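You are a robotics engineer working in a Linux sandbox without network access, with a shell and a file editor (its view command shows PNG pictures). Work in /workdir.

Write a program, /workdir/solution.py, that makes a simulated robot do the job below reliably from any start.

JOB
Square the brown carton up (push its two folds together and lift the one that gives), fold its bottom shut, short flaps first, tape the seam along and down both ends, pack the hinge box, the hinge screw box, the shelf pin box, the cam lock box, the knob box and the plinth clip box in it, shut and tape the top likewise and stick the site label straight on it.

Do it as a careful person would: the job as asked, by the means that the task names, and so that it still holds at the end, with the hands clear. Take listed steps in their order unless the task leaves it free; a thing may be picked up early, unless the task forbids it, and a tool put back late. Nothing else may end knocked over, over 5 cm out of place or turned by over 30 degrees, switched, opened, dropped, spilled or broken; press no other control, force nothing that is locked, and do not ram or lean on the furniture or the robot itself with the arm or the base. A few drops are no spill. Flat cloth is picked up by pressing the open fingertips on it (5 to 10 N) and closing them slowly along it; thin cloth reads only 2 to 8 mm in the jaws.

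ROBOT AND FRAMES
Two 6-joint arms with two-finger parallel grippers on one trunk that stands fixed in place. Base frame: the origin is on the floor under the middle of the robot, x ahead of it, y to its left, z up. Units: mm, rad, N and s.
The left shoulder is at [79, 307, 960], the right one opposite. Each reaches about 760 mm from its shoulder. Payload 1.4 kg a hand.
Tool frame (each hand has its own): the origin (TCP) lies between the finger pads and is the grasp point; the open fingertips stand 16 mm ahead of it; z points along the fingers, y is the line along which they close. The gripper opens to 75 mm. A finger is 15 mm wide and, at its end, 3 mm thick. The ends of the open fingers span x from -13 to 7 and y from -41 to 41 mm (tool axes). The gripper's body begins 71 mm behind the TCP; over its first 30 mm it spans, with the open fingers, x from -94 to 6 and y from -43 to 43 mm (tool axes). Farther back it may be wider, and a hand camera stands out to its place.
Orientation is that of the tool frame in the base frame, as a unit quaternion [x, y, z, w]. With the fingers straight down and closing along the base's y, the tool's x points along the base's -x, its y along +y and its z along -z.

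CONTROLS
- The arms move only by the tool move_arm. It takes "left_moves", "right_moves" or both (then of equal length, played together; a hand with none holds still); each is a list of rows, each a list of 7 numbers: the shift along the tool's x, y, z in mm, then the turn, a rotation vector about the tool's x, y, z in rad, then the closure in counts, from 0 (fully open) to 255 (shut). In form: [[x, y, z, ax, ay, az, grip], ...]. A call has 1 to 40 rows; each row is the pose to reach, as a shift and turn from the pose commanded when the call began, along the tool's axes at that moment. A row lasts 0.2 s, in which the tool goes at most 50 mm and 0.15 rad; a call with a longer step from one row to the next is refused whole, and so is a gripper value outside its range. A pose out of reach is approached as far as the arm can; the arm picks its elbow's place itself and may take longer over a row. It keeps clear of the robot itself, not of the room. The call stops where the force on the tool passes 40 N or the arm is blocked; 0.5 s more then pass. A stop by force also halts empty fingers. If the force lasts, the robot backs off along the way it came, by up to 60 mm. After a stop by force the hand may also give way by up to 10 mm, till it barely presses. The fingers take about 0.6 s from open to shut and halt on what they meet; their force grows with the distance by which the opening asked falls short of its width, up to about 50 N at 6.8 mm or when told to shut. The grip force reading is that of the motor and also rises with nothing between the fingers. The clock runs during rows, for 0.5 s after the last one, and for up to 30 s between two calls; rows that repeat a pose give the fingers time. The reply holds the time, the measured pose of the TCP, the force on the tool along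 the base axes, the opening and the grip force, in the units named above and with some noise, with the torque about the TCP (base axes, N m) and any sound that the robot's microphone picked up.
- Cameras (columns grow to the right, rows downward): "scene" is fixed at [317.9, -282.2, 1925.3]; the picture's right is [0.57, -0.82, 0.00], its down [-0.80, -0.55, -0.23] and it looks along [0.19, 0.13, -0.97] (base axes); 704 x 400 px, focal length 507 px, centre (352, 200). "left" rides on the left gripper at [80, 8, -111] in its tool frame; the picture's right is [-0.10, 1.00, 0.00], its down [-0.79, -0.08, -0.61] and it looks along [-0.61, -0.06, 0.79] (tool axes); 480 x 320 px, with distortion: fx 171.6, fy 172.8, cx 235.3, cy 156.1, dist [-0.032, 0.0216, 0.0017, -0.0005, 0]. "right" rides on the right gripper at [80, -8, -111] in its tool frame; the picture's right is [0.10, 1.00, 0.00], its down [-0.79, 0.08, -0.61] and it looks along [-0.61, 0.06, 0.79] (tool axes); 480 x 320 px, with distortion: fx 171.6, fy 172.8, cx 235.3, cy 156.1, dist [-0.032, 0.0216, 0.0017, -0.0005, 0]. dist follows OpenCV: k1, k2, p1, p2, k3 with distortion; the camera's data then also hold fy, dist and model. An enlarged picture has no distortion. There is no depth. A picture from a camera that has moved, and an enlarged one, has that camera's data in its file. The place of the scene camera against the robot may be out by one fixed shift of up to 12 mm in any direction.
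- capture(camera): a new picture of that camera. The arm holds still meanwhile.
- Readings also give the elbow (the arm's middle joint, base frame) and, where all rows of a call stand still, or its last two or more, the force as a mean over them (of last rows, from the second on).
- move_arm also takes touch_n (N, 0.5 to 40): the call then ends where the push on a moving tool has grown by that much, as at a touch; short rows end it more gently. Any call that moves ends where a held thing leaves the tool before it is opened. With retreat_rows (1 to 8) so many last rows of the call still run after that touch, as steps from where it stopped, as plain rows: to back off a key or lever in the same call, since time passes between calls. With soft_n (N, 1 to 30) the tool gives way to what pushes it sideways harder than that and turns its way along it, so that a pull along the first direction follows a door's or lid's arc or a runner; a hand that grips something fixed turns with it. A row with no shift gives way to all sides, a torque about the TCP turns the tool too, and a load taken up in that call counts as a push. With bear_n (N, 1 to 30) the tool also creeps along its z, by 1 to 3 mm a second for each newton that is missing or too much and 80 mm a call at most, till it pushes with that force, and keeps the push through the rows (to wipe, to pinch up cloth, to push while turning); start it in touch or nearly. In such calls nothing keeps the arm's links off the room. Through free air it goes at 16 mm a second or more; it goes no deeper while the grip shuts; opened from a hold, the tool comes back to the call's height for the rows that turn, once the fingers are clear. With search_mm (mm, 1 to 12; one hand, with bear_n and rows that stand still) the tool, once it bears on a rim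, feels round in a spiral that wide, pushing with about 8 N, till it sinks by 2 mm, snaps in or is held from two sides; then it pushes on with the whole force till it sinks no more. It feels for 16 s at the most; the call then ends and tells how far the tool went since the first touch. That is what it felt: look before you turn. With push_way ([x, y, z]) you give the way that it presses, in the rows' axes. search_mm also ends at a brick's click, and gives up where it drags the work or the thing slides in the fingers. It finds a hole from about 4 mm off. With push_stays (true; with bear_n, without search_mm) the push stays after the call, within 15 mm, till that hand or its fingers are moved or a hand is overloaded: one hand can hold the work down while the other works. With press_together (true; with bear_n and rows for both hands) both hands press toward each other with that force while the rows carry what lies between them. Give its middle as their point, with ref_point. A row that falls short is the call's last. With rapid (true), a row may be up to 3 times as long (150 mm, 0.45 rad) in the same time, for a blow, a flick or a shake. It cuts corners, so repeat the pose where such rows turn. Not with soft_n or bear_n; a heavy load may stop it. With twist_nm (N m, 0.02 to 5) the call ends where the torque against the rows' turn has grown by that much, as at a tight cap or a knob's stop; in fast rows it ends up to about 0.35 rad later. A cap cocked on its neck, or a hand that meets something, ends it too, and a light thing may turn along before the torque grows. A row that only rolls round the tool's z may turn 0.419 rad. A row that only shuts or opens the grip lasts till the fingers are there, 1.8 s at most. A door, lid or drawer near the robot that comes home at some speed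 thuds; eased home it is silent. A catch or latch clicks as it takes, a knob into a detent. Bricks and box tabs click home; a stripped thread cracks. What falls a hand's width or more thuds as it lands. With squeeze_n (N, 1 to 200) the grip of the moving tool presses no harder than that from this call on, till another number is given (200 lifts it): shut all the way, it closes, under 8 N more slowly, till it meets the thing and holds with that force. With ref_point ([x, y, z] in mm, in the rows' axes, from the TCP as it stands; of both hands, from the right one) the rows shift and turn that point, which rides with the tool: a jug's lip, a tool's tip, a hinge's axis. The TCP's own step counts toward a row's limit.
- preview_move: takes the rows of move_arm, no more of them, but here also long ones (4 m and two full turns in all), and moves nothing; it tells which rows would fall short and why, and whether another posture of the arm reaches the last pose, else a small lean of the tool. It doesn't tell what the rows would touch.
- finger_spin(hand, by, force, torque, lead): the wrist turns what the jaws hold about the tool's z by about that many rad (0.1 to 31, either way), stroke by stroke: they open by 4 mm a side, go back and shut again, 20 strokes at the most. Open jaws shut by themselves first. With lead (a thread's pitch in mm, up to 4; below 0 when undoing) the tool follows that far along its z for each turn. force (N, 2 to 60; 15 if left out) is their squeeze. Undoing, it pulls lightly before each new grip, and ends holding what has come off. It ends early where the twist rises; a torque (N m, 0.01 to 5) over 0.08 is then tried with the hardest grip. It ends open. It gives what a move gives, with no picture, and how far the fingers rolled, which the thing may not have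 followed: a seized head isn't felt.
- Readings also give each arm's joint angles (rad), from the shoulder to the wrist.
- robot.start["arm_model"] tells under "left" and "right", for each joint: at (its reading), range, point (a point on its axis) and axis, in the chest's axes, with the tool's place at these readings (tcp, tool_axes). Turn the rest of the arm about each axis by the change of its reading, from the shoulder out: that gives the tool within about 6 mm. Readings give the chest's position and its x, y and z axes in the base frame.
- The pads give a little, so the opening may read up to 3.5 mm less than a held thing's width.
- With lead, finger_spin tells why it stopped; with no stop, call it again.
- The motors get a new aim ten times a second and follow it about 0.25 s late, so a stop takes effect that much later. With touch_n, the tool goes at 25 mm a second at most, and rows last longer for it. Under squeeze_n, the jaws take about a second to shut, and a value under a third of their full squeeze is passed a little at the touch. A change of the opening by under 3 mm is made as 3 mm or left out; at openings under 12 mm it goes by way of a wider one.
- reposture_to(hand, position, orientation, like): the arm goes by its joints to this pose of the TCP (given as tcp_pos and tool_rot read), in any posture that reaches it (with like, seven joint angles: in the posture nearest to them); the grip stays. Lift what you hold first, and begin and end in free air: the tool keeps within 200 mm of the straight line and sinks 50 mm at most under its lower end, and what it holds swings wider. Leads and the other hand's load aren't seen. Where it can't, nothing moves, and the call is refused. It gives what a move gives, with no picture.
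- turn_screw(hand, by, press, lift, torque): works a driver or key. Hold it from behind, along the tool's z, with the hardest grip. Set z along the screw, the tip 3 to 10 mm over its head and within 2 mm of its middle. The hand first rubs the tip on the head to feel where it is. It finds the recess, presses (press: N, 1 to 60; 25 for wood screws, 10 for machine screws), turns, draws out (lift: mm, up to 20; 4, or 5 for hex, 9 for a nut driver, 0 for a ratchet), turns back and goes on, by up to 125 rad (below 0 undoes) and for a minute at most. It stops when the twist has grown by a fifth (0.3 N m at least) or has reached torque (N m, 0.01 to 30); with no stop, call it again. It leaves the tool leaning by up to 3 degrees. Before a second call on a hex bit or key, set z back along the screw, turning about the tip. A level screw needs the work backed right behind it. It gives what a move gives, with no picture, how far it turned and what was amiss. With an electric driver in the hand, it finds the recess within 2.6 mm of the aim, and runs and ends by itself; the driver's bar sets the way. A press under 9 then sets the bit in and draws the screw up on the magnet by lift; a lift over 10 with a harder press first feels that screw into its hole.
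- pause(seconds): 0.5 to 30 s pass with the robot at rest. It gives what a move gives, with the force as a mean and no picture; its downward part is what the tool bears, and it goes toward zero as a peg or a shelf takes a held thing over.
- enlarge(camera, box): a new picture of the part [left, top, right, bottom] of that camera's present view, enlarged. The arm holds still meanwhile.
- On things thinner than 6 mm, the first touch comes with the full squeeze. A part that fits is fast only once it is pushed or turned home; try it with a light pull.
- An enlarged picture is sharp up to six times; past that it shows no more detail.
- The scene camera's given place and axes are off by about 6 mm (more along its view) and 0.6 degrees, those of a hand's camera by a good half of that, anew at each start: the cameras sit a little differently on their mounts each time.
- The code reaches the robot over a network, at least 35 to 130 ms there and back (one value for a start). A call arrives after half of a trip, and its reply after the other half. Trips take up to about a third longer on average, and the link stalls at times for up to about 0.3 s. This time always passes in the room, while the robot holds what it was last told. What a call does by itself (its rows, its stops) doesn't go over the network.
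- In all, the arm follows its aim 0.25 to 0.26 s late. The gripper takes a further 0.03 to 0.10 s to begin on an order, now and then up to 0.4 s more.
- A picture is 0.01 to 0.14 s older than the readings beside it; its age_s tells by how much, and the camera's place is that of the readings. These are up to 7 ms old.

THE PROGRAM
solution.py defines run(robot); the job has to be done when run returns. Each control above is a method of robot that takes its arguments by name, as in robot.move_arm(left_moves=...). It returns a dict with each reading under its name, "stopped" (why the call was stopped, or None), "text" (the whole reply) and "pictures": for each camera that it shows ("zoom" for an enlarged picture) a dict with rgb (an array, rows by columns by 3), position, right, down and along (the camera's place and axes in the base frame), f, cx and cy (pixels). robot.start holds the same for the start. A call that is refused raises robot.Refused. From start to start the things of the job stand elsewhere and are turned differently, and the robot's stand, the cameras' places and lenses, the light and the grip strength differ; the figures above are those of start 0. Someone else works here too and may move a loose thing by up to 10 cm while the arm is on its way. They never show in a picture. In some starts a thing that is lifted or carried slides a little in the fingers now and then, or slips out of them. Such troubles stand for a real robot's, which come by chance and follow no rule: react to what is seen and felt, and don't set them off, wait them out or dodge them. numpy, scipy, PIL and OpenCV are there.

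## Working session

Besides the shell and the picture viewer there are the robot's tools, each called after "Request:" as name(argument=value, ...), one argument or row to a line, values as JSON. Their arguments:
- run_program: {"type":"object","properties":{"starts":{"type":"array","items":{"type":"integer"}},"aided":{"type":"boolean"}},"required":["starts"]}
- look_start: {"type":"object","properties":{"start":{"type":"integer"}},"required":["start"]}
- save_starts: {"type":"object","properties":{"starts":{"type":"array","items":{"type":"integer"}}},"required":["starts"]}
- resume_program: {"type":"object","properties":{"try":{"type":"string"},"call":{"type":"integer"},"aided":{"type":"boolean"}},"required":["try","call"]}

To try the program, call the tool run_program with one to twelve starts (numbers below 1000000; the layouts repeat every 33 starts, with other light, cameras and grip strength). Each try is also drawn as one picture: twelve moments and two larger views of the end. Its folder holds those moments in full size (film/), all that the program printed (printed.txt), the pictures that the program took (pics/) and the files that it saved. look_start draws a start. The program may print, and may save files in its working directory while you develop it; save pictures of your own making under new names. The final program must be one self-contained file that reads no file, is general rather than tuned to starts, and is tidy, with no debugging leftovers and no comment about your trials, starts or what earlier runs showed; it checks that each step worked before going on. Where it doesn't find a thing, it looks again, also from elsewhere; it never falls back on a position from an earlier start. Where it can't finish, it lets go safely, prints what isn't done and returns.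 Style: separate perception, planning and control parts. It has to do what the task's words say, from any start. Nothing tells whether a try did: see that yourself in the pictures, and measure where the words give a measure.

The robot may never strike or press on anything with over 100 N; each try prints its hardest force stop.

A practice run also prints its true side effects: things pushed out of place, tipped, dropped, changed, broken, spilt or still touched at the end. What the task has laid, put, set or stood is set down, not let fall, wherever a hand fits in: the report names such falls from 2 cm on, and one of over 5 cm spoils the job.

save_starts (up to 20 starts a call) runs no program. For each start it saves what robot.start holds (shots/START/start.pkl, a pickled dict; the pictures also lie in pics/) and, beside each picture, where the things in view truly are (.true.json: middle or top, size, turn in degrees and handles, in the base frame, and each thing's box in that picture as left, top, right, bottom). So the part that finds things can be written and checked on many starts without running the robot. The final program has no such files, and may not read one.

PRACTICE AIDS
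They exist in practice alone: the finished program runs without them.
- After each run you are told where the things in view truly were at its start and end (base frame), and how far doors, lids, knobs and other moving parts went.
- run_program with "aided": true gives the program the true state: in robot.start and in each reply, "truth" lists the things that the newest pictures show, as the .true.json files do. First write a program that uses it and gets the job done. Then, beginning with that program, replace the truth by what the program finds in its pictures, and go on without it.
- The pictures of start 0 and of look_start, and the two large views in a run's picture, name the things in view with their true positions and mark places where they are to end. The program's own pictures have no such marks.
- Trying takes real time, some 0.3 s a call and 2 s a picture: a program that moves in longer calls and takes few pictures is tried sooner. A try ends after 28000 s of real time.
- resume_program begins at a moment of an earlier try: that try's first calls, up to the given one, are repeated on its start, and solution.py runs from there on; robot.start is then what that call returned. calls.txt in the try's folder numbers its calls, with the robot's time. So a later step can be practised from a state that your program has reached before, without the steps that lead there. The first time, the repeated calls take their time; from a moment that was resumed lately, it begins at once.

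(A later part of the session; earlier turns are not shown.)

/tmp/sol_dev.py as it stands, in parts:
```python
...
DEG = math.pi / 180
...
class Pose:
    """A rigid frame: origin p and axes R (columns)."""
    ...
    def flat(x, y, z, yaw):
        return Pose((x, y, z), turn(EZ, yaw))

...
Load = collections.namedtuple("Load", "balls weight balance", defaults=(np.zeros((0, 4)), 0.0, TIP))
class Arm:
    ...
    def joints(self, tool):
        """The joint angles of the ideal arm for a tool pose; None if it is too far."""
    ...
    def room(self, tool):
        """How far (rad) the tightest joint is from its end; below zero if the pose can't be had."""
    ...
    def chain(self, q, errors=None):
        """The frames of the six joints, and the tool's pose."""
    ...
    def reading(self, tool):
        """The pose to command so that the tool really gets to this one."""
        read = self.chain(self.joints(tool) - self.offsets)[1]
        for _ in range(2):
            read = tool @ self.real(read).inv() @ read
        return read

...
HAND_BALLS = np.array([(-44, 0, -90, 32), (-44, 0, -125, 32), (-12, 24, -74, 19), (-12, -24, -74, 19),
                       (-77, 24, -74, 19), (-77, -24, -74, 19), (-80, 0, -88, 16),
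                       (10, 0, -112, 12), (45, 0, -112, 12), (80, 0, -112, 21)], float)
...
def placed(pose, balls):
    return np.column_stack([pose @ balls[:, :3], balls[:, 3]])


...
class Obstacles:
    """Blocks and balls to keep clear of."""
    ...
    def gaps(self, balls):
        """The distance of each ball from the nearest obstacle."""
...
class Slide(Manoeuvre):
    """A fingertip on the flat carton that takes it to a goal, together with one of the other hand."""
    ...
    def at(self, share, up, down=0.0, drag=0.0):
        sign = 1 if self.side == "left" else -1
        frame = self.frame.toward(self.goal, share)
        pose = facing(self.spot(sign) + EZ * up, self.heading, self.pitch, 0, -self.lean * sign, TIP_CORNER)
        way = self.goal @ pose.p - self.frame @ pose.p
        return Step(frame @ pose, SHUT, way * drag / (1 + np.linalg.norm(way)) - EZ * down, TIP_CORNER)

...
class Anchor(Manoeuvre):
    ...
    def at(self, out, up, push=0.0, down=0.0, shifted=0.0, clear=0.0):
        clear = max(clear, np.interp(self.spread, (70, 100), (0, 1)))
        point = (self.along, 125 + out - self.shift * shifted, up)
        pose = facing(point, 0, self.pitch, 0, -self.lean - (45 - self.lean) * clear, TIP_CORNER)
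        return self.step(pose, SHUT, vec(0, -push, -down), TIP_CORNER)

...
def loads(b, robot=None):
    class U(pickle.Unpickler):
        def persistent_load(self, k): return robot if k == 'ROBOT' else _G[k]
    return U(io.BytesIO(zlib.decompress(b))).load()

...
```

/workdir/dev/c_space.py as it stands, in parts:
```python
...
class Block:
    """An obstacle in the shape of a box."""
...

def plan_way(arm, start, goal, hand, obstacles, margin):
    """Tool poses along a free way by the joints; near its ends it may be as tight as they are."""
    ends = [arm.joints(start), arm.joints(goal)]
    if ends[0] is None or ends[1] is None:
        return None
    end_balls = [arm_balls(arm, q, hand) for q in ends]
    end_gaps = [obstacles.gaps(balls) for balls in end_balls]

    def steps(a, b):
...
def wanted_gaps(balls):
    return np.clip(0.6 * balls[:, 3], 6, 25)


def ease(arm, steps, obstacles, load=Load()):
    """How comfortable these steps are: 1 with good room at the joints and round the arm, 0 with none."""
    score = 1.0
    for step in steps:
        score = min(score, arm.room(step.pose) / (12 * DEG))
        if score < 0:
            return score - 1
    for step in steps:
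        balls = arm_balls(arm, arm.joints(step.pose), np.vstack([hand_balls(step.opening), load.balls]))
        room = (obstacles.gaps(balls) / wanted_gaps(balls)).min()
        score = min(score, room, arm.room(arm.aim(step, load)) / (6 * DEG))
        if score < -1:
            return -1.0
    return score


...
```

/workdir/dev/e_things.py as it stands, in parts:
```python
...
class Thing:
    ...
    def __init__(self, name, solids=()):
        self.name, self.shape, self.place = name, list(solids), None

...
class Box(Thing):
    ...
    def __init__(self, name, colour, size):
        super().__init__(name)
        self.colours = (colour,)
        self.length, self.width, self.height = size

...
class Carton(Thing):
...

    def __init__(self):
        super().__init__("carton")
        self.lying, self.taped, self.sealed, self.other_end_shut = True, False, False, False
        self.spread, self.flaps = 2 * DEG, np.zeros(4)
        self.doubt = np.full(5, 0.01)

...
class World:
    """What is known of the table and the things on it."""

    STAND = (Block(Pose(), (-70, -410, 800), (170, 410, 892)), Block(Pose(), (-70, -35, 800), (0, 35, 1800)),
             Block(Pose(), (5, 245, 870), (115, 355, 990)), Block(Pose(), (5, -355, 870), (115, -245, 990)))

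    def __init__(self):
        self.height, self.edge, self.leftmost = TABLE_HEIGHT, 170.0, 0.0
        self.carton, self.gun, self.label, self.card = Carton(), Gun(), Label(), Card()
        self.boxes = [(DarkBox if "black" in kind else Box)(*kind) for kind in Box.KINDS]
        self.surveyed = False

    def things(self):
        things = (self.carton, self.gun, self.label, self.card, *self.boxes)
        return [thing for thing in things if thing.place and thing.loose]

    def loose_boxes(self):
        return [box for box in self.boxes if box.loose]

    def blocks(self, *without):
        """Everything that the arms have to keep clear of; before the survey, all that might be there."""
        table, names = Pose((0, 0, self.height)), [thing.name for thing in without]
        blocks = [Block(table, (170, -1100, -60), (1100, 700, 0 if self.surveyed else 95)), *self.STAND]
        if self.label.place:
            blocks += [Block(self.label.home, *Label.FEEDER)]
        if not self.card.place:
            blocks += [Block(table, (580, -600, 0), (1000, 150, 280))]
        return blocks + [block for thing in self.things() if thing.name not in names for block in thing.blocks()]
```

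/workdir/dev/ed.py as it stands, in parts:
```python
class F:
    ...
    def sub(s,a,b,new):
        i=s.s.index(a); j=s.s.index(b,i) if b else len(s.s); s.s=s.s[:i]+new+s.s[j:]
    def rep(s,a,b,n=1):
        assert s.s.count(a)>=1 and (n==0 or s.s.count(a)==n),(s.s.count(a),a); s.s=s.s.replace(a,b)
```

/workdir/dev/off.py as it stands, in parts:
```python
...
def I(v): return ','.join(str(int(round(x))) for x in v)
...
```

```bash
cd /workdir/dev; cat off.py | head -70; cat sy.sh; cat synth.py; cat dry.py
```

```text
# offline helpers
import glob,json,pickle,os,sys,time
for _p in sorted(glob.glob('/workdir/dev/[a-z]_*.py')): exec(compile(open(_p).read(),_p,'exec'))
np.set_printoptions(precision=1, suppress=True, linewidth=170)
def I(v): return ','.join(str(int(round(x))) for x in v)
def load(path):
    j=json.load(open(path[:-4]+'.json')); j['rgb']=cv2.imread(path)[...,::-1]
    return View(j)
def rect(v,frame,ur,vr,res,grid=10):
    """picture of the frame's xy plane: x to the right, y down"""
    us=np.arange(ur[0],ur[1],res);vs=np.arange(vr[0],vr[1],res)
    U,V=np.meshgrid(us,vs); px=v.project(frame@np.stack([U,V,U*0],-1)).astype('f4')
    im=cv2.remap(v.rgb[...,::-1].copy(),px[...,0],px[...,1],cv2.INTER_CUBIC)
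    if grid:
      for u in range(int(math.ceil(ur[0]/grid))*grid,int(ur[1]),grid):
        for w in range(int(math.ceil(vr[0]/grid))*grid,int(vr[1]),grid):
            c=(int(round((u-ur[0])/res)),int(round((w-vr[0])/res)))
            big=u%(5*grid)==0 and w%(5*grid)==0
            cv2.circle(im,c,2 if big else 1,(0,0,255) if big else (255,80,0),-1)
            if big: cv2.putText(im,f'{u},{w}',(c[0]+2,c[1]-3),0,0.35,(0,200,0),1)
    return im
def stack(ims,cols):
    h=max(i.shape[0] for i in ims); w=max(i.shape[1] for i in ims)
    M=np.zeros((-(-len(ims)//cols)*h,cols*w,3),np.uint8)
    for k,i in enumerate(ims): M[k//cols*h:k//cols*h+i.shape[0],k%cols*w:k%cols*w+i.shape[1]]=i
    return M
def truth(s):
    T={}
    for c in ('left','right','scene'): T.update({t['name']:t for t in json.load(open(f'/workdir/shots/{s}/pics/000_{c}.true.json'))['things']})
    return T
def flat_truth(s):
    T=truth(s)
    if 'brown carton' in T: t=T['brown carton']; return Pose.flat(*t['centre'][:2],740,(t['yaw']+90)*DEG)
    for n,off in (('back wall',170),('left wall',-35)):
        if 'brown carton '+n in T:
            t=T['brown carton '+n]; a=t['axis']; return Pose.flat(*t['centre'][:2],740,math.atan2(-a[1],-a[0])).stepped((0,off,0))
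    t=T['brown carton inside']; return Pose.flat(*t['top'][:2],740,(t['yaw']+90)*DEG).stepped((45,0,0))
exec(compile(open('/workdir/dev/devtools.py').read(),'devtools','exec'))
if 'Job' not in globals():
    class Job: pass
def views(s,run='051'): return loads(open(f'/workdir/runs/{run}_start{s}/views.pkl','rb').read())
def survey_views(run):
    """the survey's views of a run, rebuilt from its pictures with the calibration that it ended with"""
    n,job=loads(open(f'{run}/cp_01.pkl','rb').read()); eyes,rig=job.eyes,job.rig
    files=[f for f in sorted(glob.glob(f'{run}/pics/*_zoom.png'),key=lambda f:int(os.path.basename(f).split('_')[0]))][1:20]
    class R:
        def enlarge(s,**k): return {'pictures':{'zoom':s.pic}}
    rig.robot=R(); out=[]
    for k,f in enumerate(files):
        cam='scene' if k<3 else 'left' if k<11 else 'right'
        pic=json.load(open(f[:-4]+'.json')); pic['rgb']=cv2.imread(f)[...,::-1]; rig.robot.pic=pic
        for s,h in rig.hands.items():
            h.read=View(pic).told@eyes.seats[s].inv() if s==cam else h.arm.chain(vec(*eyes.ASIDE[s])*DEG)[1]
        out.append(eyes.view(cam))
    return job,out
def planner_for(s):
    d=pickle.load(open('/workdir/dev/worlds.pkl','rb'))[s] if isinstance(s,int) else s
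    w=World(); w.edge=d['edge']; w.height=740.0; w.surveyed=True
    for t in (w.carton,w.gun,w.label,w.card,*w.boxes):
        if t.name in d['things']: x,y,a=d['things'][t.name]; t.place=Pose.flat(x,y,740,a)
    w.leftmost=max(t.corners()[:,1].max() for t in w.things())
    class R: start=pickle.load(open('/workdir/shots/3/start.pkl','rb'))
    rig=Rig(R); return Planner({k:h.arm for k,h in rig.hands.items()},w)
#!/bin/bash
# sy.sh FIRST LAST
cd /workdir/dev; python3 build.py exp/a.py; cp ../solution.py /tmp/sol_dev.py; python3 build.py final
export OMP_NUM_THREADS=1 SOL=/tmp/sol_dev.py
if [ $1 = -v ]; then python3 synth.py "$@"; exit; fi
M=$((($1+$2)/2)); python3 synth.py $1 $M > /tmp/s1.txt 2>&1 & python3 synth.py $M $2 > /tmp/s2.txt 2>&1; wait
cat /tmp/s1.txt /tmp/s2.txt > /tmp/s.txt; echo "$(grep -c ' ok ' /tmp/s.txt) ok of $(wc -l < /tmp/s.txt)"; grep -vE " ok [0-9]+s [NS]*$" /tmp/s.txt | sed 's/the hands have no room to work on the/NOROOM/g' | cut -c1-200
# synth.py FIRST LAST : dry runs on the known layouts (0..32) and on made-up ones (100 on)
import sys,time,io,contextlib
args=sys.argv[1:]; sys.argv=sys.argv[:1]+['3']
exec(open('/workdir/dev/dry.py').read().split('def survey(s):')[0])
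import cv2,math
DEG=math.pi/180; KNOWN=pickle.load(open('/workdir/dev/worlds.pkl','rb'))
def rect_(p,lo,hi): return (Pose.flat(p[0],p[1],0,p[2])@np.array([(lo[0],lo[1],0),(hi[0],lo[1],0),(hi[0],hi[1],0),(lo[0],hi[1],0)],float))[:,:2].astype('f4')
SIZE={'carton':((-135,-210),(135,210)),'tape gun':((-158,-70),(150,57)),'site label':((-57,-61),(86,61)),'instruction card':((-5,-215),(170,215))}
SIZE.update({k[0]:((-k[2][0]/2,-k[2][1]/2),(k[2][0]/2,k[2][1]/2)) for k in G['Box'].KINDS})
def made_up(seed):
    r=np.random.default_rng(seed); E=r.choice([200,250,300,350]); dy=r.choice([-50,0,50,100])
    T={'carton':(195,-305),'tape gun':(219,-611),'site label':(315,25),'instruction card':(465,-376)}
    T.update({k[0]:p for k,p in zip(G['Box'].KINDS,[(82,120),(82,41),(82,-38),(192,120),(192,41),(192,-38)])})
    T={k:(E+x,dy+y,0) for k,(x,y) in T.items()}
    def move(k,R,A,gap):
        for _ in range(30):
            a=r.uniform(0,7); d=R*math.sqrt(r.uniform()); p=(T[k][0]+d*math.cos(a),T[k][1]+d*math.sin(a),T[k][2]+r.uniform(-A,A)*DEG)
            lo,hi=np.array(SIZE[k]); big=rect_(p,lo-gap,hi+gap)
            if rect_(p,lo,hi)[:,0].min()>E-(0 if 'box' in k else 35) and ('card' in k or math.hypot(p[0]-79,abs(p[1])-307)<690) and all(cv2.intersectConvexConvex(big,rect_(q,*SIZE[j]))[0]<1 for j,q in T.items() if j!=k): T[k]=p; return
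    for k in r.permutation(list(T)): move(k,*((170,180) if 'box' in k else (170,12) if 'card' in k else (80,33)),14)
    if r.uniform()<.7: move(r.choice([k for k in T if 'box' in k or 'gun' in k]),110,0,5)
    return dict(edge=E,things=T)
def layout(n): return KNOWN[n] if n<100 else made_up(n)
def survey(s):
    w=s.world; w.edge=L['edge']
    for t in (w.carton,w.gun,w.label,w.card,*w.boxes): x,y,a=L['things'][t.name]; t.place=Pose.flat(x,y,740,a)
    w.leftmost=max(t.corners()[:,1].max() for t in w.things())
    for h in (s.rig.right,s.rig.left): s.step_aside(h)
    w.surveyed=True
G['Lookout'].survey=survey; G['Lookout'].boxes_moved=G['Lookout'].long_flap_stands=lambda s:False; G['Lookout'].find=lambda *a,**k: None
G['checkpoint']=lambda *a:None
if __name__=='__main__':
  for n in (range(int(args[0]),int(args[1])) if args[0]!='-v' else map(int,args[1:])):
    if n<100 and n not in KNOWN: continue
    L=layout(n); lines=[]; t=time.time()
    G['log']=lambda *a: lines.append(' '.join(f'{x:.2f}' if isinstance(x,float) else str(x) for x in a)) if str(a[0]).strip().startswith(('??','plan','TROUBLE','GAVE')) else None
    with contextlib.redirect_stdout(io.StringIO()): G['run'](Fake())
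    if args[0]=='-v': print(n,L['edge'],{k[:9]:f'{v[0]:.0f},{v[1]:.0f}/{v[2]/DEG:.0f}' for k,v in L['things'].items()}); print(' ; '.join(dict.fromkeys(re.sub(r'TROUBLE \d+','T',l).replace('plan ','') for l in lines))); continue
    low=sorted({(float(e),k) for l in lines for k,e in re.findall(r'(\w+)\([^)]*\) (-?[\d.]+)',l) if float(e)<.25})
    bad=[l for l in lines if l.startswith('GAVE')]; tr=list(dict.fromkeys(l.split(' ',2)[2] for l in lines if l.startswith('TROUBLE')))
    print(n,'FAIL@%d'%G['JOB'].at_step if bad else 'ok',f'{time.time()-t:.0f}s','N'*sum('Nudge' in l for l in lines)+'S'*sum('Slide' in l for l in lines),*[f'{k}{e}' for e,k in low[:3]],*tr,*[b for b in bad if 'Traceback' in b],flush=True)
# dry.py: run /workdir/solution.py against an ideal robot (no physics)
import pickle,sys,os,numpy as np
os.chdir('/tmp'); G={}; import re; src=open(os.environ.get('SOL','/workdir/solution.py')).read(); i=src.index('    def approach(self, thing'); src=src[:i]+re.sub(r'if [^\n]*\.gap [^\n]*:','if 0:',src[i:]); src=src.replace('if not 7 < flat - self.span() < 32','if 0').replace('if self.span() < 380','if 0').replace('if np.abs(error).max() > 24','if 0').replace('TIP_CORNER)[2] > 10','TIP_CORNER)[2] > 1000'); exec(compile(src,'/workdir/solution.py','exec'),G)
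Pose,Rotation,SIDES=G['Pose'],G['Rotation'],G['SIDES']
class Fake:
    class Refused(Exception): pass
    def __init__(s):
        s.start=pickle.load(open(f'/workdir/shots/{sys.argv[1] if len(sys.argv)>1 else 7}/start.pkl','rb')); s.pics=s.start['pictures']; s.clock=0
        s.P={h:Pose(s.start[h+'_tcp_pos'],Rotation.from_quat(s.start[h+'_tool_rot']).as_matrix()) for h in SIDES}; s.g={h:0 for h in SIDES}
        if G['RESUME']:
            H=G['loads'](G['RESUME'][0])[1].rig.hands; s.P={h:H[h].told for h in SIDES}; s.g={h:255-H[h].opening*3.4 for h in SIDES}
        s.start.update(s.r())
    def r(s):
        d=dict(stopped=None,text='clock heard: rip',clock=s.clock)
        for h in SIDES: d.update({h+'_tcp_pos':s.P[h].p,h+'_tool_rot':Rotation.from_matrix(s.P[h].R).as_quat(),h+'_contact_force':[0,0,0],h+'_moment':[0,0,0],h+'_finger_gap':75*(1-s.g[h]/255)})
        return d
    def move_arm(s,**k):
        for h in SIDES:
            if h+'_moves' in k:
                P=[Pose()]+[Pose(r[:3],G['spun'](r[3:6])) for r in k[h+'_moves']]; g=np.max([a.gap(b) for a,b in zip(P,P[1:])],0); assert g[0]<50 and g[1]<.15,g
                r=k[h+'_moves'][-1]; s.P[h]=s.P[h]@P[-1]; s.g[h]=r[6]; n=len(k[h+'_moves'])
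        s.clock+=n*.2+.6; return s.r()
    def reposture_to(s,hand,position,orientation): s.P[hand]=Pose(position,Rotation.from_quat(orientation).as_matrix()); return s.r()
    def pause(s,seconds): return s.r()
    def capture(s,camera): return dict(pictures=s.pics,text='clock')
    def enlarge(s,camera,box): return dict(pictures={'zoom':s.pics[camera]},text='clock')
G['DRY']=True; G['Hand'].holds=lambda s,t:True; G['Lookout'].hold_on_gun=lambda s,g:g
def survey(s):
    w=G['loads'](open('/workdir/dev/layouts.pkl','rb').read())[int(sys.argv[1])]; w.boxes.sort(key=lambda b: [k[0] for k in G['Box'].KINDS].index(b.name))
    for a,b in zip((s.world.carton,s.world.gun,s.world.label,s.world.card,*s.world.boxes),(w.carton,w.gun,w.label,w.card,*w.boxes)): a.place=b.place
    s.world.edge=round(w.edge/50-.3)*50
    for h in (s.rig.right,s.rig.left): s.step_aside(h)
    s.world.surveyed=True
G['Lookout'].survey=survey; G['Lookout'].boxes_moved=G['Lookout'].long_flap_stands=lambda s:False; G['Lookout'].find=lambda *a,**k: None
G['log']=lambda *a: print(*[f'{x:.2f}' if isinstance(x,float) else x for x in a]) if str(a[0]).strip().startswith(('??','plan','TROUBLE','GAVE')) else None
f=Fake(); G['run'](f); print('dry ok',round(f.clock),'s')
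```

```bash
cd /workdir/dev; cat > q8.py <<'EOF'
exec(open('/workdir/dev/off.py').read())
n,job=loads(open('/workdir/runs/121_start95/cp_01.pkl','rb').read())
P=job.planner; w=job.world; arm=P.arms['left']
print('offsets',arm.offsets/DEG, P.arms['right'].offsets/DEG)
c=Pose.flat(426,-343,740,31*DEG); g=Pose.flat(426,-343,740,8*DEG)
m=Slide(c,goal=g,side='left',pitch=80,lean=20,along=-40,heading=0)
S=Obstacles(World.STAND)
for s in [m.at(0,50),m.at(0,0),m.at(0,0,6),m.at(0,0,6,1.7)]:
    aim=arm.aim(s,Load()); told=arm.reading(aim); t2=arm.chain(arm.joints(aim)-arm.offsets)[1]
    print([(I(placed(p,HAND_BALLS)[-1]),round(S.gaps(placed(p,HAND_BALLS)).min())) for p in (s.pose,aim,told,t2)])
EOF
OMP_NUM_THREADS=1 python3 q8.py; grep -l "robot's body" ../runs/1[01][0-9]_*/log.txt ../runs/1[01][0-9]_*/printed.txt ../runs/12*/log.txt
```

```text
offsets [-0.3  2.1 -1.7  1.6  1.3  2. ] [ 0.4 -2.5  1.9 -2.9  0.1 -1.1]
[('209,-242,907,21', 20), ('209,-242,907,21', 20), ('201,-249,920,21', 21), ('211,-244,923,21', 30)]
[('209,-242,857,21', 18), ('209,-242,857,21', 18), ('201,-250,870,21', 10), ('212,-245,873,21', 21)]
[('209,-242,857,21', 18), ('200,-224,824,21', 9), ('192,-233,836,21', 1), ('204,-229,839,21', 13)]
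[('209,-242,857,21', 18), ('209,-221,820,21', 18), ('201,-230,832,21', 10), ('212,-226,835,21', 21)]
../runs/116_start95/printed.txt
../runs/121_start95/log.txt
```

```bash
cd /workdir/dev; cp -r /workdir/dev /workdir/dev_bak10; cat > /tmp/e.py <<'EOF'
exec(open('/workdir/dev/ed.py').read())
with F('c_space.py') as f:
    f.rep('''def plan_way(''', '''STAND = (Block(Pose(), (-70, -410, 800), (170, 410, 892)), Block(Pose(), (-70, -35, 800), (0, 35, 1800)),
         Block(Pose(), (5, 245, 870), (115, 355, 990)), Block(Pose(), (5, -355, 870), (115, -245, 990)))
BEAM = Obstacles(STAND[:1])


def plan_way(''')
    f.rep('''def ease(arm, steps''', '''def gap_as_told(arm, aim):
    """How near the robot itself reckons a hand with this aim to its beam; it stops short of a touch."""
    gap = BEAM.gaps(placed(aim, HAND_BALLS)).min()
    return gap if gap > 40 or arm.room(aim) < 0 else BEAM.gaps(placed(arm.reading(aim), HAND_BALLS)).min()


def ease(arm, steps''')
    f.rep('''        room = (obstacles.gaps(balls) / wanted_gaps(balls)).min()
        score = min(score, room, arm.room(arm.aim(step, load)) / (6 * DEG))
''', '''        room, aim = (obstacles.gaps(balls) / wanted_gaps(balls)).min(), arm.aim(step, load)
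        score = min(score, room, arm.room(aim) / (6 * DEG), np.interp(gap_as_told(arm, aim), (-20, 2, 12), (0, 0.1, 1)))
''')
with F('e_things.py') as f:
    f.sub('    STAND = (Block', '    def __init__(self):\n        self.height, self.edge', '')
    f.rep('*self.STAND]', '*STAND]')
EOF
cat ed.py; python3 /tmp/e.py; sed -i 's/w\.STAND/STAND/g' devtools.py; grep -n "STAND" *.py | cut -c1-140; grep -n -A8 "^class World" e_things.py; grep -n -B3 -A12 "did not get down" ../runs/121_start105/log.txt | cut -c1-200
```

```text
class F:
    def __init__(s,n): s.n='/workdir/dev/'+n; s.s=open(s.n).read()
    def __enter__(s): return s
    def __exit__(s,t,*a):
        if t is None: open(s.n,'w').write(s.s)
    def sub(s,a,b,new):
        i=s.s.index(a); j=s.s.index(b,i) if b else len(s.s); s.s=s.s[:i]+new+s.s[j:]
    def rep(s,a,b,n=1):
        assert s.s.count(a)>=1 and (n==0 or s.s.count(a)==n),(s.s.count(a),a); s.s=s.s.replace(a,b)
c_space.py:73:STAND = (Block(Pose(), (-70, -410, 800), (170, 410, 892)), Block(Pose(), (-70, -35, 800), (0, 35, 1800)),
c_space.py:75:BEAM = Obstacles(STAND[:1])
devtools.py:72:    groups = {'table': w.blocks()[:1], 'stand': list(STAND), **{t.name[:6]: t.blocks() for t in w.things() if t.name not in [
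devtools.py:82:            g = Obstacles(STAND[:1], balls).gaps(B); i = np.argmin(g / want); worst = min(worst, (g[i] / want[i] + 1e-6, f'st
e_things.py:474:        blocks = [Block(table, (170, -1100, -60), (1100, 700, 0 if self.surveyed else 95)), *STAND]
n_lookout.py:140:        if Obstacles(self.world.STAND[1:2], taken).gaps(hand.balls()).min() < 35 and not self.watch(hand, point, taken):
p_skills.py:537:            log('   roller', row, 'arms', round(Obstacles(World.STAND[:1], self.left.balls()).gaps(self.right.balls()[:-14])
q8.py:7:S=Obstacles(World.STAND)
455:class World:
456-    """What is known of the table and the things on it."""
457-
458-    def __init__(self):
459-        self.height, self.edge, self.leftmost = TABLE_HEIGHT, 170.0, 0.0
460-        self.carton, self.gun, self.label, self.card = Carton(), Gun(), Label(), Card()
461-        self.boxes = [(DarkBox if "black" in kind else Box)(*kind) for kind in Box.KINDS]
462-        self.surveyed = False
463-
201-[382]  saw carton by srl [0.27, 0.93] at 467,-315/24 moved 0,0/-0.1 spread 91 flaps 2,-2,0,0
202-[384] down | r tip 504,-296,772 lag 10,2,13 push 1,0,-5 g49.3
203-   off [13.3 -2.9 12.6]
204:TROUBLE 385 the cam lock box did not get down to its place in the carton
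205-    truth: carton 544,-282,792 yaw -66.0 tilt 90, bw 91, lw 89, rw 89
206-[394]  saw cam lock box by srl [0.52, 1.0] at 389,2/1 moved 2,2/0.1
207-[394]  saw cam lock box by srl [0.45, 0.6] at 389,8/1 moved 1,9/0.2
208-[397]  saw cam lock box by srl [0.51, 1.0] at 389,2/1 moved 0,0/0.0
209-[397]  saw cam lock box by srl [0.44, 0.57] at 389,8/1 moved -1,6/0.1
210-plan BoxGrasp(84 20 0) 1.00
211-[402]  saw cam lock box by srl [0.51, 1.0] at 389,1/1 moved 0,0/0.1
212-[402]  saw cam lock box by srl [0.45, 0.56] at 389,8/1 moved -1,6/0.0
213-[405] lifted | r tip 388,1,813 lag -2,-1,-7 push 0,0,1 g49.3
214-plan Stow(7) 1.00
215-[409]  saw carton by srl [0.26, 0.95] at 467,-315/24 moved 0,0/-0.0 spread 91 flaps 2,-2,-1,0
216-[411] down | r tip 494,-300,761 lag 1,-1,2 push 0,0,-2 g49.3
```

```bash
cd /workdir/dev; sed -n 230,681p p_skills.py
```

```text
        self.rig.move(100, right=plan.entry() + plan.hooking())
        self.pinch(self.right, plan.pinch(), plan.hooking()[::-1] + plan.entry()[::-1], 25)
        self.expect(self.carton.supposed(lying=False, place=plan.goal.stepped(plan.landing)))
        self.rig.move(120, settle=3, right=plan.carrying())
        self.rig.move(35, settle=2, right=plan.tipping())
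        self.rig.move(80, right=plan.leaving())
        self.look_at_carton(8, 10)
        if self.carton.lying:
            raise Trouble("the carton did not stand up")

    def lay_down(self):
        if self.carton.lying:
            return
        plans = self.approach(self.carton, *self.planner.laying_down(), among_boxes=True)
        self.together(plans, 40, lambda plan: [plan.at(0, 0, off=12), plan.at(0, 0, off=-2), plan.at(0, 0, push=6)])
        self.expect(self.carton.laid_down(plans[0].goal))
        self.together(plans, 100, lambda plan: plan.lifting(6))
        st('hang'); peek()  # dev
        self.together(plans, 80, lambda plan: plan.lowering(6))
        self.together(plans, 80, lambda plan: [plan.at(1, 90), plan.at(1, 90, off=40)])
        self.look_at_carton(2, 5)
        if not self.carton.lying:
            raise Trouble("the carton did not lie down")

    def expect(self, state):
        """The carton should get into this state, but it may stay as it is."""
        vars(self.carton).update(vars(state), other_states=(self.carton.supposed(),))

    def straighten(self):
        """Draw the standing carton back to its work place if it has strayed from there."""
        drag = self.planner.dragging()
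        if drag and drag.ease > 0.2:
            drag, = self.approach(self.carton, drag)
            hand, goal = self.rig.hands[drag.side], drag.at(1, 0, SHUT).pose
            self.rig.move(100, **{hand.side: drag.at(0, 0, 45)})
            self.pinch(hand, drag.at(0, 0, SHUT), drag.outline()[:1])
            self.rig.move(40, 0.2, settle=2, **{hand.side: goal})
            self.rig.move(40, 0.2, settle=2, **{hand.side: goal @ hand.at.inv() @ goal})
            self.carton.place = drag.goal @ drag.frame.inv() @ self.carton.place
            self.rig.move(120, **{hand.side: [goal, 45.0, 45.0, drag.outline()[-1]]})
            self.look_at_carton(3, 5)


class Folder(Skill):
    """Folds the flaps of the end that faces up, the short ones first."""

    BENT, TUCKING_SQUEEZE = 25, 32

    def look_again(self):
        """After a trouble, long flaps that nothing holds have sprung back, and any flap may be partly bent."""
        self.eyes.look_from_elsewhere(self.carton.top().p, 400)
        if self.carton.taped:
            return self.look_at_carton()
        held = self.carton.flaps / DEG
        sprung = held - vec(0, 0, 37, 37) * (held > 62)
        rests = [(angle, *[bent] * int(angle < self.BENT)) for angle, bent in zip(sprung, (64, 64, 38, 38))]
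        self.tell_apart([*itertools.product(*rests), held], 6, (20, 20, 12, 12))

    def tell_apart(self, cases, spread_doubt, flap_doubt):
        """Locate the carton, whose flaps stand at about the angles of one of these cases, the likeliest first."""
        doubt = np.append(spread_doubt, flap_doubt) * DEG
        likeliest, *others = (self.carton.supposed(flaps=vec(*angles) * DEG, doubt=doubt) for angles in cases)
        self.look_at_carton(spread_doubt, flap_doubt, flaps=likeliest.flaps, other_states=others)

    def see_bent(self, wanted, flap_doubt):
        """See that some flaps have stayed at about the wanted angles, and none of them upright."""
        angles = [(wanted.get(flap, angle), *[angle] * (flap in wanted and not self.is_bent(flap)))
                  for flap, angle in enumerate(self.carton.flaps / DEG)]
        self.tell_apart(itertools.product(*angles), 4, flap_doubt)
        if not all(map(self.is_bent, wanted)):
            raise Trouble("a flap did not stay bent")

    def is_bent(self, flap):
        return self.carton.flaps[flap] > self.BENT * DEG

    def plan(self, kind, flap, **given):
        return self.planner.suit(kind(self.carton.crease(flap), **given), self.carton)

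    def bend_short_flaps(self):
        if self.is_bent(Carton.RIGHT) and self.is_bent(Carton.LEFT):
            return
        right, left = self.approach(self.carton, self.plan(RightFlap, Carton.RIGHT), self.plan(LeftFlap, Carton.LEFT))
        straddle = self.plan(Straddle, Carton.RIGHT, inward=1)
        log('plan', dm(straddle))  # dev
        if self.is_bent(Carton.RIGHT):
            self.rig.move(80, right=[*straddle.entry(), straddle.bracing()])
        else:
            self.rig.move(100, left=left.backing(), right=right.entry())
            self.pinch(self.right, right.on(0, 0, SHUT), right.entry()[:1])
            self.bend(self.right, right.bending(), 60, spin=0.4)
            self.rig.move(60, settle=3, right=right.pushing())
            st('right flap'); peek()  # dev
            self.rig.move(80, right=[*right.leaving(), *straddle.entry(), straddle.bracing()])
        st('braced'); peek()  # dev
        self.rig.move(100, left=left.rising())
        rows = left.folding()
        self.rig.move(60, settle=3, left=[left.at(*row) for row in rows],
                      right=[straddle.bracing(row[2]) for row in rows])
        st('left flap'); peek()  # dev
        self.rig.move(100, left=left.leaving(), right=straddle.bracing())
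        if not self.carton.other_end_shut:
            self.tuck(straddle)
        self.rig.move(100, right=[straddle.at(*row) for row in Straddle.LEAVING])
        self.see_bent({Carton.LEFT: 64, Carton.RIGHT: 64 if self.carton.other_end_shut else 82}, (10, 10, 3, 3))

    def bend(self, hand, path, speed, **pace):
        """Lead a pinched flap along a path."""
        self.rig.move(speed, **pace, **{hand.side: path})
        st('bent', [hand.side])  # dev
        if hand.gap > 9:
            raise Trouble("the flap has twisted out of the grip")

    def tuck_left_flap(self):
        """Overbend the left flap so that it stays down by itself."""
        straddle, = self.approach(self.carton, self.plan(Straddle, Carton.LEFT, inward=-1))
        self.rig.move(80, right=[straddle.at(*row) for row in Straddle.SQUEEZING[:3]])
        st('straddle', ['right']); peek()  # dev
        self.tuck(straddle)
        self.rig.move(100, right=[straddle.at(*row) for row in Straddle.LEAVING])
        self.see_bent({Carton.LEFT: 82}, (10, 3, 3, 3))

    def tuck(self, straddle):
        path = [straddle.at(*row) for row in Straddle.SQUEEZING[3:]]
        self.rig.move(30, settle=5, squeeze_n=self.TUCKING_SQUEEZE, right=path)
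        st('squeezed', ['right']); peek()  # dev

    def long_flap(self, kind, which):
        return self.plan(kind, which, start=self.carton.flaps[which] / DEG)

    def crease_far_flap(self):
        """Where the right flap can't be overbent, the right hand keeps it down till the far flap reaches over it."""
        if self.is_bent(Carton.FAR):
            return
        flap = self.long_flap(FarFlap, Carton.FAR)
        if self.carton.other_end_shut:
            hold, flap = self.approach(self.carton, self.plan(HoldDown, Carton.RIGHT), flap)
            self.take_flap(flap)
            self.rig.move(60, settle=1, right=[hold.at(35), hold.at(0, 4)])
            self.bend(self.left, flap.bending(flap.start, 45), 80)
            st('far 45'); peek()  # dev
            self.rig.move(100, right=[hold.at(0), hold.at(100)])
            self.finish_crease(flap, 45)
        else:
            self.eyes.watch(self.right, self.carton.top().p)
            flap, = self.approach(self.carton, flap)
            self.take_flap(flap)
            self.finish_crease(flap, flap.start)

    def take_flap(self, flap):
        self.rig.move(100, left=flap.at(flap.start, 40))
        self.pinch(self.left, flap.at(flap.start), flap.outline()[:1])
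        self.rig.move(80, left=flap.at(flap.start, down=10))

    def finish_crease(self, flap, angle):
        self.bend(self.left, flap.bending(angle, 80), 80, settle=3)
        st('80', ['left']); peek()  # dev
        self.rig.move(80, left=[flap.at(each, down=down) for each, down in ((70, 8), (60, 5), (50, 2), (40, 0))])
        self.rig.move(100, left=[20.0, 20.0, flap.outline()[-1]])
        self.see_bent({Carton.RIGHT: 84, Carton.FAR: 40}, (3, 3, 10, 10))

    def shut(self):
        """Bring both long flaps down; the left hand stays pressing them."""
        if self.carton.flaps[2:].min() > 72 * DEG:
            press, = self.approach(self.carton, Press(self.carton.top()))
            self.rig.move(100, settle=1, left=press.outline())
        else:
            clasp, press = self.clasp(), Press(self.carton.top())
            self.rig.travel(self.left, press.at(40), self.world.blocks())
            self.rig.move(100, settle=1, left=press.outline()[1:], right=[clasp.at(0, force, 45) for force in (19, 0)])
            self.rig.move(right=clasp.at(60, 0, 45))
        self.left.busy, self.right.busy = True, False
        st('pressed', ['left']); log('   press', press.frame.inv() @ self.left.at @ TIP_CORNER); peek()  # dev
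        if (press.frame.inv() @ self.left.at @ TIP_CORNER)[2] > 10:
            raise Trouble("the long flaps do not lie flat")

    def clasp(self):
        """The right hand takes both long flaps down and holds them flat; the left one helps if they stand high."""
        clasp = self.planner.suit(Clasp(self.carton.top()), self.carton)
        if self.carton.flaps[2:].min() > 46 * DEG:
            clasp, = self.approach(self.carton, clasp)
            self.rig.move(60, right=[clasp.at(*row) for row in ((48, 0), (30, 6), (17, 12))])
        else:
            clasp = self.hand_over(*self.approach(self.carton, clasp, self.long_flap(NearFlap, Carton.NEAR)))
        self.rig.move(60, settle=1, right=clasp.at(0, 19, 45))
        st('flat')  # dev
        self.right.busy = True
        self.look_at_carton(3, 2, flaps=np.full(4, math.pi / 2))
        if self.eyes.long_flap_stands():
            raise Trouble("a long flap got away")
        return clasp

    def hand_over(self, clasp, flap):
        """The left hand folds the near flap and lets go when the right hand bears on both long flaps."""
        self.take_flap(flap)
        self.bend(self.left, flap.bending(flap.start, flap.end), 80)
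        self.left.busy, self.carton.flaps[Carton.NEAR] = True, flap.end * DEG
        self.look_at_carton(3, 2)
        self.left.busy = False
        clasp = self.planner.suit(Clasp(self.carton.top(), roll=clasp.roll, slant=0.3), self.carton)
        self.rig.travel(self.right, clasp.at(100), self.world.blocks())
        self.rig.move(60, settle=2, right=[clasp.at(*row) for row in ((48, 0), (32, 6), (17, 8))])
        st('clasp'); peek()  # dev
        self.rig.move(100, left=[flap.at(flap.end), 20.0, flap.outline()[-1]], right=clasp.at(17, 14))
        return clasp


class Taper(Skill):
    """Handles the tape gun."""

    seen_in_hand = None

    def lay_gun(self, goal):
        carry = self.pick(self.gun, self.planner.carrying_gun(goal), 18).laying()
        self.rig.move(80, right=carry.at(18, SHUT))
        self.put(self.gun, carry)

    def park_gun(self):
        for _ in range(3):
            if place := self.planner.gun_parking():
                self.lay_gun(place)
            if not place or self.planner.holding_gun(self.gun.place).ease > 0.3:
                break
        self.gun.fallen = False

    def retrieve_gun(self):
        if self.gun.fallen:
            self.eyes.find(self.gun)
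            self.park_gun()

    def return_gun(self):
        self.retrieve_gun()
        self.lay_gun(self.planner.gun_return())
        shift, angle = self.gun.place.gap(self.gun.home)
        if shift > 43 or angle > 26 * DEG:
            raise Trouble("the tape gun does not lie as it was found")

    def tape(self):
        hold = self.job.persist(self.take_gun, functools.partial(self.eyes.find, self.gun))
        stroke, steady = self.start_strip(hold)
        stroke = self.lead(stroke, Stroke.FIRST_CORNER, Stroke.FIRST_HALF[0])
        stroke, first_laid = self.roll(stroke, Stroke.FIRST_HALF, -EZ * Stroke.TOP_PUSH)
        self.carton.taped |= self.rig.heard.count("rip") >= 3
        if not self.carton.taped:
            raise Trouble("the tape did not stick to the flaps")
        self.rig.move(120, settle=1, left=steady.entry())
        stroke, second_laid = self.roll(stroke, Stroke.SECOND_HALF, -EZ * Stroke.TOP_PUSH)
        stroke = self.lead(stroke, Stroke.LAST_CORNER, Stroke.SINKING[0])
        stroke, end_laid = self.roll(stroke, Stroke.SINKING, -EY * Stroke.WALL_PUSH)
        self.rig.move(60, right=[stroke.at(*row) for row in Stroke.CUTTING])
        self.carton.sealed = first_laid and second_laid and end_laid
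        self.rig.move(100, right=[stroke.at(*row) for row in Stroke.LEAVING])
        self.rig.move(120, left=[steady.at(0), steady.at(60)])
        self.left.busy = False
        self.bring(self.gun, hold)
        if not self.carton.sealed:
            raise Trouble("the strip of tape has a gap")

    def take_gun(self):
        self.retrieve_gun()
        if self.planner.holding_gun(self.gun.place).ease < 0.3:
            self.park_gun()
        hold = self.seize(self.gun, self.planner.holding_gun(self.gun.place))
        self.seen_in_hand = self.eyes.gun_in_hand(hold.grasp().inv())
        self.lift(self.gun, hold, hold.rise)
        self.line_up([self.planner.taping(hold.grasp())], self.carton.top().p)
        return hold

    def present_grasp(self, grasp):
        """The grasp, changed by as much as the gun has slid in the fingers since it was last seen."""
        before, self.seen_in_hand = self.seen_in_hand, self.eyes.gun_in_hand(self.seen_in_hand)
        return grasp @ before @ self.seen_in_hand.inv()

    def start_strip(self, hold):
        """Tape the right wall; returns the stroke and the way to steady the carton for its second half."""
        self.approach(self.carton, self.planner.taping(hold.grasp()))
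        stroke = self.planner.taping(self.present_grasp(hold.grasp()))
        steady = self.planner.steadying(stroke, self.carton)
        log('plan', dm(stroke), dm(steady))  # dev
        if min(stroke.ease, steady.ease + 0.5) < 0:
            raise Trouble("the hands have no room to run the tape")
        self.rig.move(60, right=[stroke.outline()[0], stroke.at(*Stroke.RISING[0])])
        stroke, laid = self.roll(stroke, Stroke.RISING, EY * Stroke.WALL_PUSH)
        if not laid:
            raise Trouble("the tape did not stick")
        return stroke, steady

    def lead(self, stroke, rows, landing):
        """Take the roller round a corner; returns the stroke suited to where the gun and the carton then are."""
        self.rig.move(60, settle=1, right=[self.right.at, *(stroke.at(*row) for row in rows)])
        stroke = stroke.varied(grasp=self.present_grasp(stroke.grasp))
        _, yielded, higher = self.carton.top().inv() @ stroke.frame.p
        if abs(yielded) > 8:
            self.look_at_carton()
            stroke = stroke.varied(frame=self.carton.top().moved(EZ * higher))
        self.rig.move(60, right=[stroke.at(*rows[-1]), stroke.at(*landing)])
        return stroke

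    def roll(self, stroke, rows, force):
        """Roll along a face, trimming the aim of the soft arm.

        Returns the stroke shifted to where the face was felt, and whether tape was heard to run out unbroken.
        """
        way, trim = force / np.linalg.norm(force), np.zeros(3)
        self.rig.heard.clear()
        for row in rows:
            self.rig.move(60, right=stroke.at(*row, force, trim))
            error = stroke.roller(self.right.at) - (0, *row[:2])
            log('   roller', row, 'arms', round(Obstacles(World.STAND[:1], self.left.balls()).gaps(self.right.balls()[:-14]).min()), round(Obstacles(World.STAND[:1], self.left.balls()).gaps(self.right.balls()[-14:]).min()), I(error), 'trim', I(trim), 'push', stroke.frame.R.T @ self.right.push(stroke.grasp.inv() @ Gun.ROLLER))  # dev
            if np.abs(error).max() > 24:
                raise Trouble("the gun's roller has lost its way")
            stroke = stroke.varied(frame=stroke.frame.stepped(way * np.clip(error @ way, -8, 4)))
            trim = trim - 0.5 * (error - way * (error @ way))
        return stroke, "rip" in self.rig.heard and "snap" not in self.rig.heard


class Packer(Skill):
    """Puts the boxes into the carton."""

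    box = tried = tried_at = blocked = None

    def pack(self):
        for _ in range(4 * len(self.world.boxes)):
            if not self.world.loose_boxes():
                return
            self.job.persist(self.pack_next, self.look_again, 7)
        raise Trouble("a box cannot be got into the carton")

    def look_again(self):
        """The box that was being handled may have fallen into the carton, onto its end or against another."""
        box = self.box
        if box.loose and self.carton.surrounds(box.place.p):
            box.loose = False
        elif box.loose:
            self.find_box()
            for _ in range(2):
                if box.height > box.length:
                    self.job.persist(self.topple, self.find_box)
                    self.find_box()
            box.failures = () if self.has_moved() else (*box.failures, self.tried)
        self.eyes.boxes_moved()

    def has_moved(self):
        return self.box.place.gap(self.tried_at)[0] > 20

    def find_box(self):
        def stir():
            self.eyes.glimpse(self.box)
            self.topple()

        self.job.persist(functools.partial(self.eyes.find, self.box), stir)

    def topple(self):
        sweep = self.planner.sweeping(self.box)
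        log('plan', dm(sweep), sweep.side, sweep.course, I(self.box.place.p))  # dev
        if sweep.ease > 0:
            self.line_up([sweep], self.box.place.p)
            self.rig.move(60, **{sweep.side: sweep.outline()[1:]})
            self.box.place = self.box.place.moved(50 * vec(cos(sweep.course), sin(sweep.course), 0))

    def pack_next(self):
        """Stow the next box, or bring it to a place from which it can be stowed."""
        if not self.world.loose_boxes():
            return
        grasp, *laying = self.planner.next_box()
        self.box, self.tried, self.tried_at = grasp.box, type(grasp), grasp.box.place
        if isinstance(grasp, Nudge):
            self.nudge(grasp)
        elif laying:
            hand, idle = self.rig.hands[grasp.side], self.rig.hands[other(grasp.side)]
            self.eyes.give_way(idle, laying[0].frame.p, np.vstack([each.balls(hand.arm) for each in (grasp, *laying)]))
            self.pick(grasp.box, grasp, grasp.rise)
            self.bring(grasp.box, *laying)
        else:
            self.stow(self.pick(grasp.box, grasp, grasp.rise))

    def nudge(self, plan):
        self.slide(self.box, plan)
        self.eyes.find(self.box)
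        if not self.has_moved():
            raise Trouble(f"the {self.box.name} did not slide")
        self.box.failures = ()

    def stow(self, grasp):
        box, opening = grasp.box, grasp.box.width + 6
        box.failures = ()
        stow, = self.job.persist(lambda: self.approach(self.carton, self.planner.stowing(grasp)))
        self.rig.move(120, right=stow.at(45, SHUT))
        self.rig.move(50, settle=1, right=stow.at(-3, SHUT))
        st('down', ['right']); log('   off', stow.frame.R.T @ (self.right.at.p - stow.at(0, SHUT).pose.p))  # dev
        if not self.right.holds(box) or self.right.at.gap(stow.at(0, SHUT).pose)[0] > 16:
            self.note_blocked(stow)
            self.rig.move(120, right=[stow.at(45, SHUT), stow.above(SHUT)])
            raise Trouble(f"the {box.name} did not get down to its place in the carton")
        self.right.set_free()
        box.place = stow.frame @ stow.slot
        self.carton.contents += (Filling(*stow.slot.p + EZ * (box.height - 1), box.length),)
        self.rig.move(120, right=[stow.at(0, SHUT), *[opening] * 3, stow.at(45, opening), stow.above(opening)])
        view = self.eyes.view("right"); cv2.imwrite(f'peek_{self.rig.robot.n:04d}.jpg', overlay(view, [b for b in self.world.boxes if not b.loose])); t = self.rig.robot.truth.get(box.name)  # dev
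        log('   missing', box.missing_from(view), 'slot', I(box.place.p), round(box.place.yaw / DEG), t and (t['centre'], t['yaw'], t.get('tilt')))  # dev

    def note_blocked(self, stow):
        """A slot that is found blocked twice running counts as filled up to where the box stopped."""
        if self.blocked and self.blocked.gap(stow.slot)[0] < 20:
            stopped_short = self.right.at.p[2] - stow.at(0, SHUT).pose.p[2]
            self.carton.contents += (Filling(*stow.slot.p + EZ * stopped_short, self.box.length),)
        self.blocked = stow.slot


class Labeller(Skill):
    """Sticks the label on the shut carton."""

    def stick(self):
        label = self.world.label
        if not label.loose:
            return
        grasp, laying = self.planner.labelling()
        hand = self.rig.hands[grasp.side]
        self.pick(label, grasp, grasp.rise)
        laying = self.lined_up(*self.approach(self.carton, laying))
        self.rig.move(40, settle=1, **{hand.side: [laying.outline()[0], *laying.lowering()]})
        hand.set_free()
        st('laid', [hand.side]); peek(laying.frame.p + (0, 0, 75), 100)  # dev
        self.rig.move(40, **{hand.side: [12.0] * 3 + laying.leaving()})

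    def lined_up(self, laying):
        """See that the label hangs in the fingers; returns the manoeuvre suited to any slip that is clearly seen."""
        self.rig.hands[laying.side].load = Load()
        expected = laying.frame.stepped(laying.hover())
        hanging = HangingLabel(expected, laying.pitch)
        try:
            self.eyes.find(hanging)
        except Trouble:
            self.eyes.find(hanging.supposed(enough=0.35))
        slid = expected.inv() @ hanging.place
        slip = vec(*slid.p, slid.yaw)
        slid = Pose.flat(*slip * (np.abs(slip) > (25, 8, 1, 3 * DEG)))
        self.world.label.place = laying.frame
        return laying.varied(frame=expected @ (expected @ slid).inv() @ laying.frame)

    def smooth(self):
        label = self.world.label
        self.eyes.find(label)
        dab, = self.approach(self.carton, self.planner.dabbing())
        self.rig.move(90, right=[*dab.dabs(), dab.outline()[0]])
        self.eyes.watch(self.right, dab.frame.p)
        self.eyes.find(self.carton)
        self.eyes.find(label)
        corners = self.carton.top().inv() @ label.corners()
        askew = abs(wrap(label.place.yaw - self.carton.place.yaw - math.pi / 2, math.pi))
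        log('   label', I(corners.mean(0)), askew / DEG, {k: v for k, v in self.rig.robot.truth.get('site label', {}).items() if k != 'box'})  # dev
        if askew > 5 * DEG or np.any(np.abs(corners[:, :2]) > (Carton.HALF_WIDTH + 2, Carton.HALF_LENGTH)):
            print(f"Not done well: the label is {askew / DEG:.0f} degrees askew or reaches over an edge.")
```

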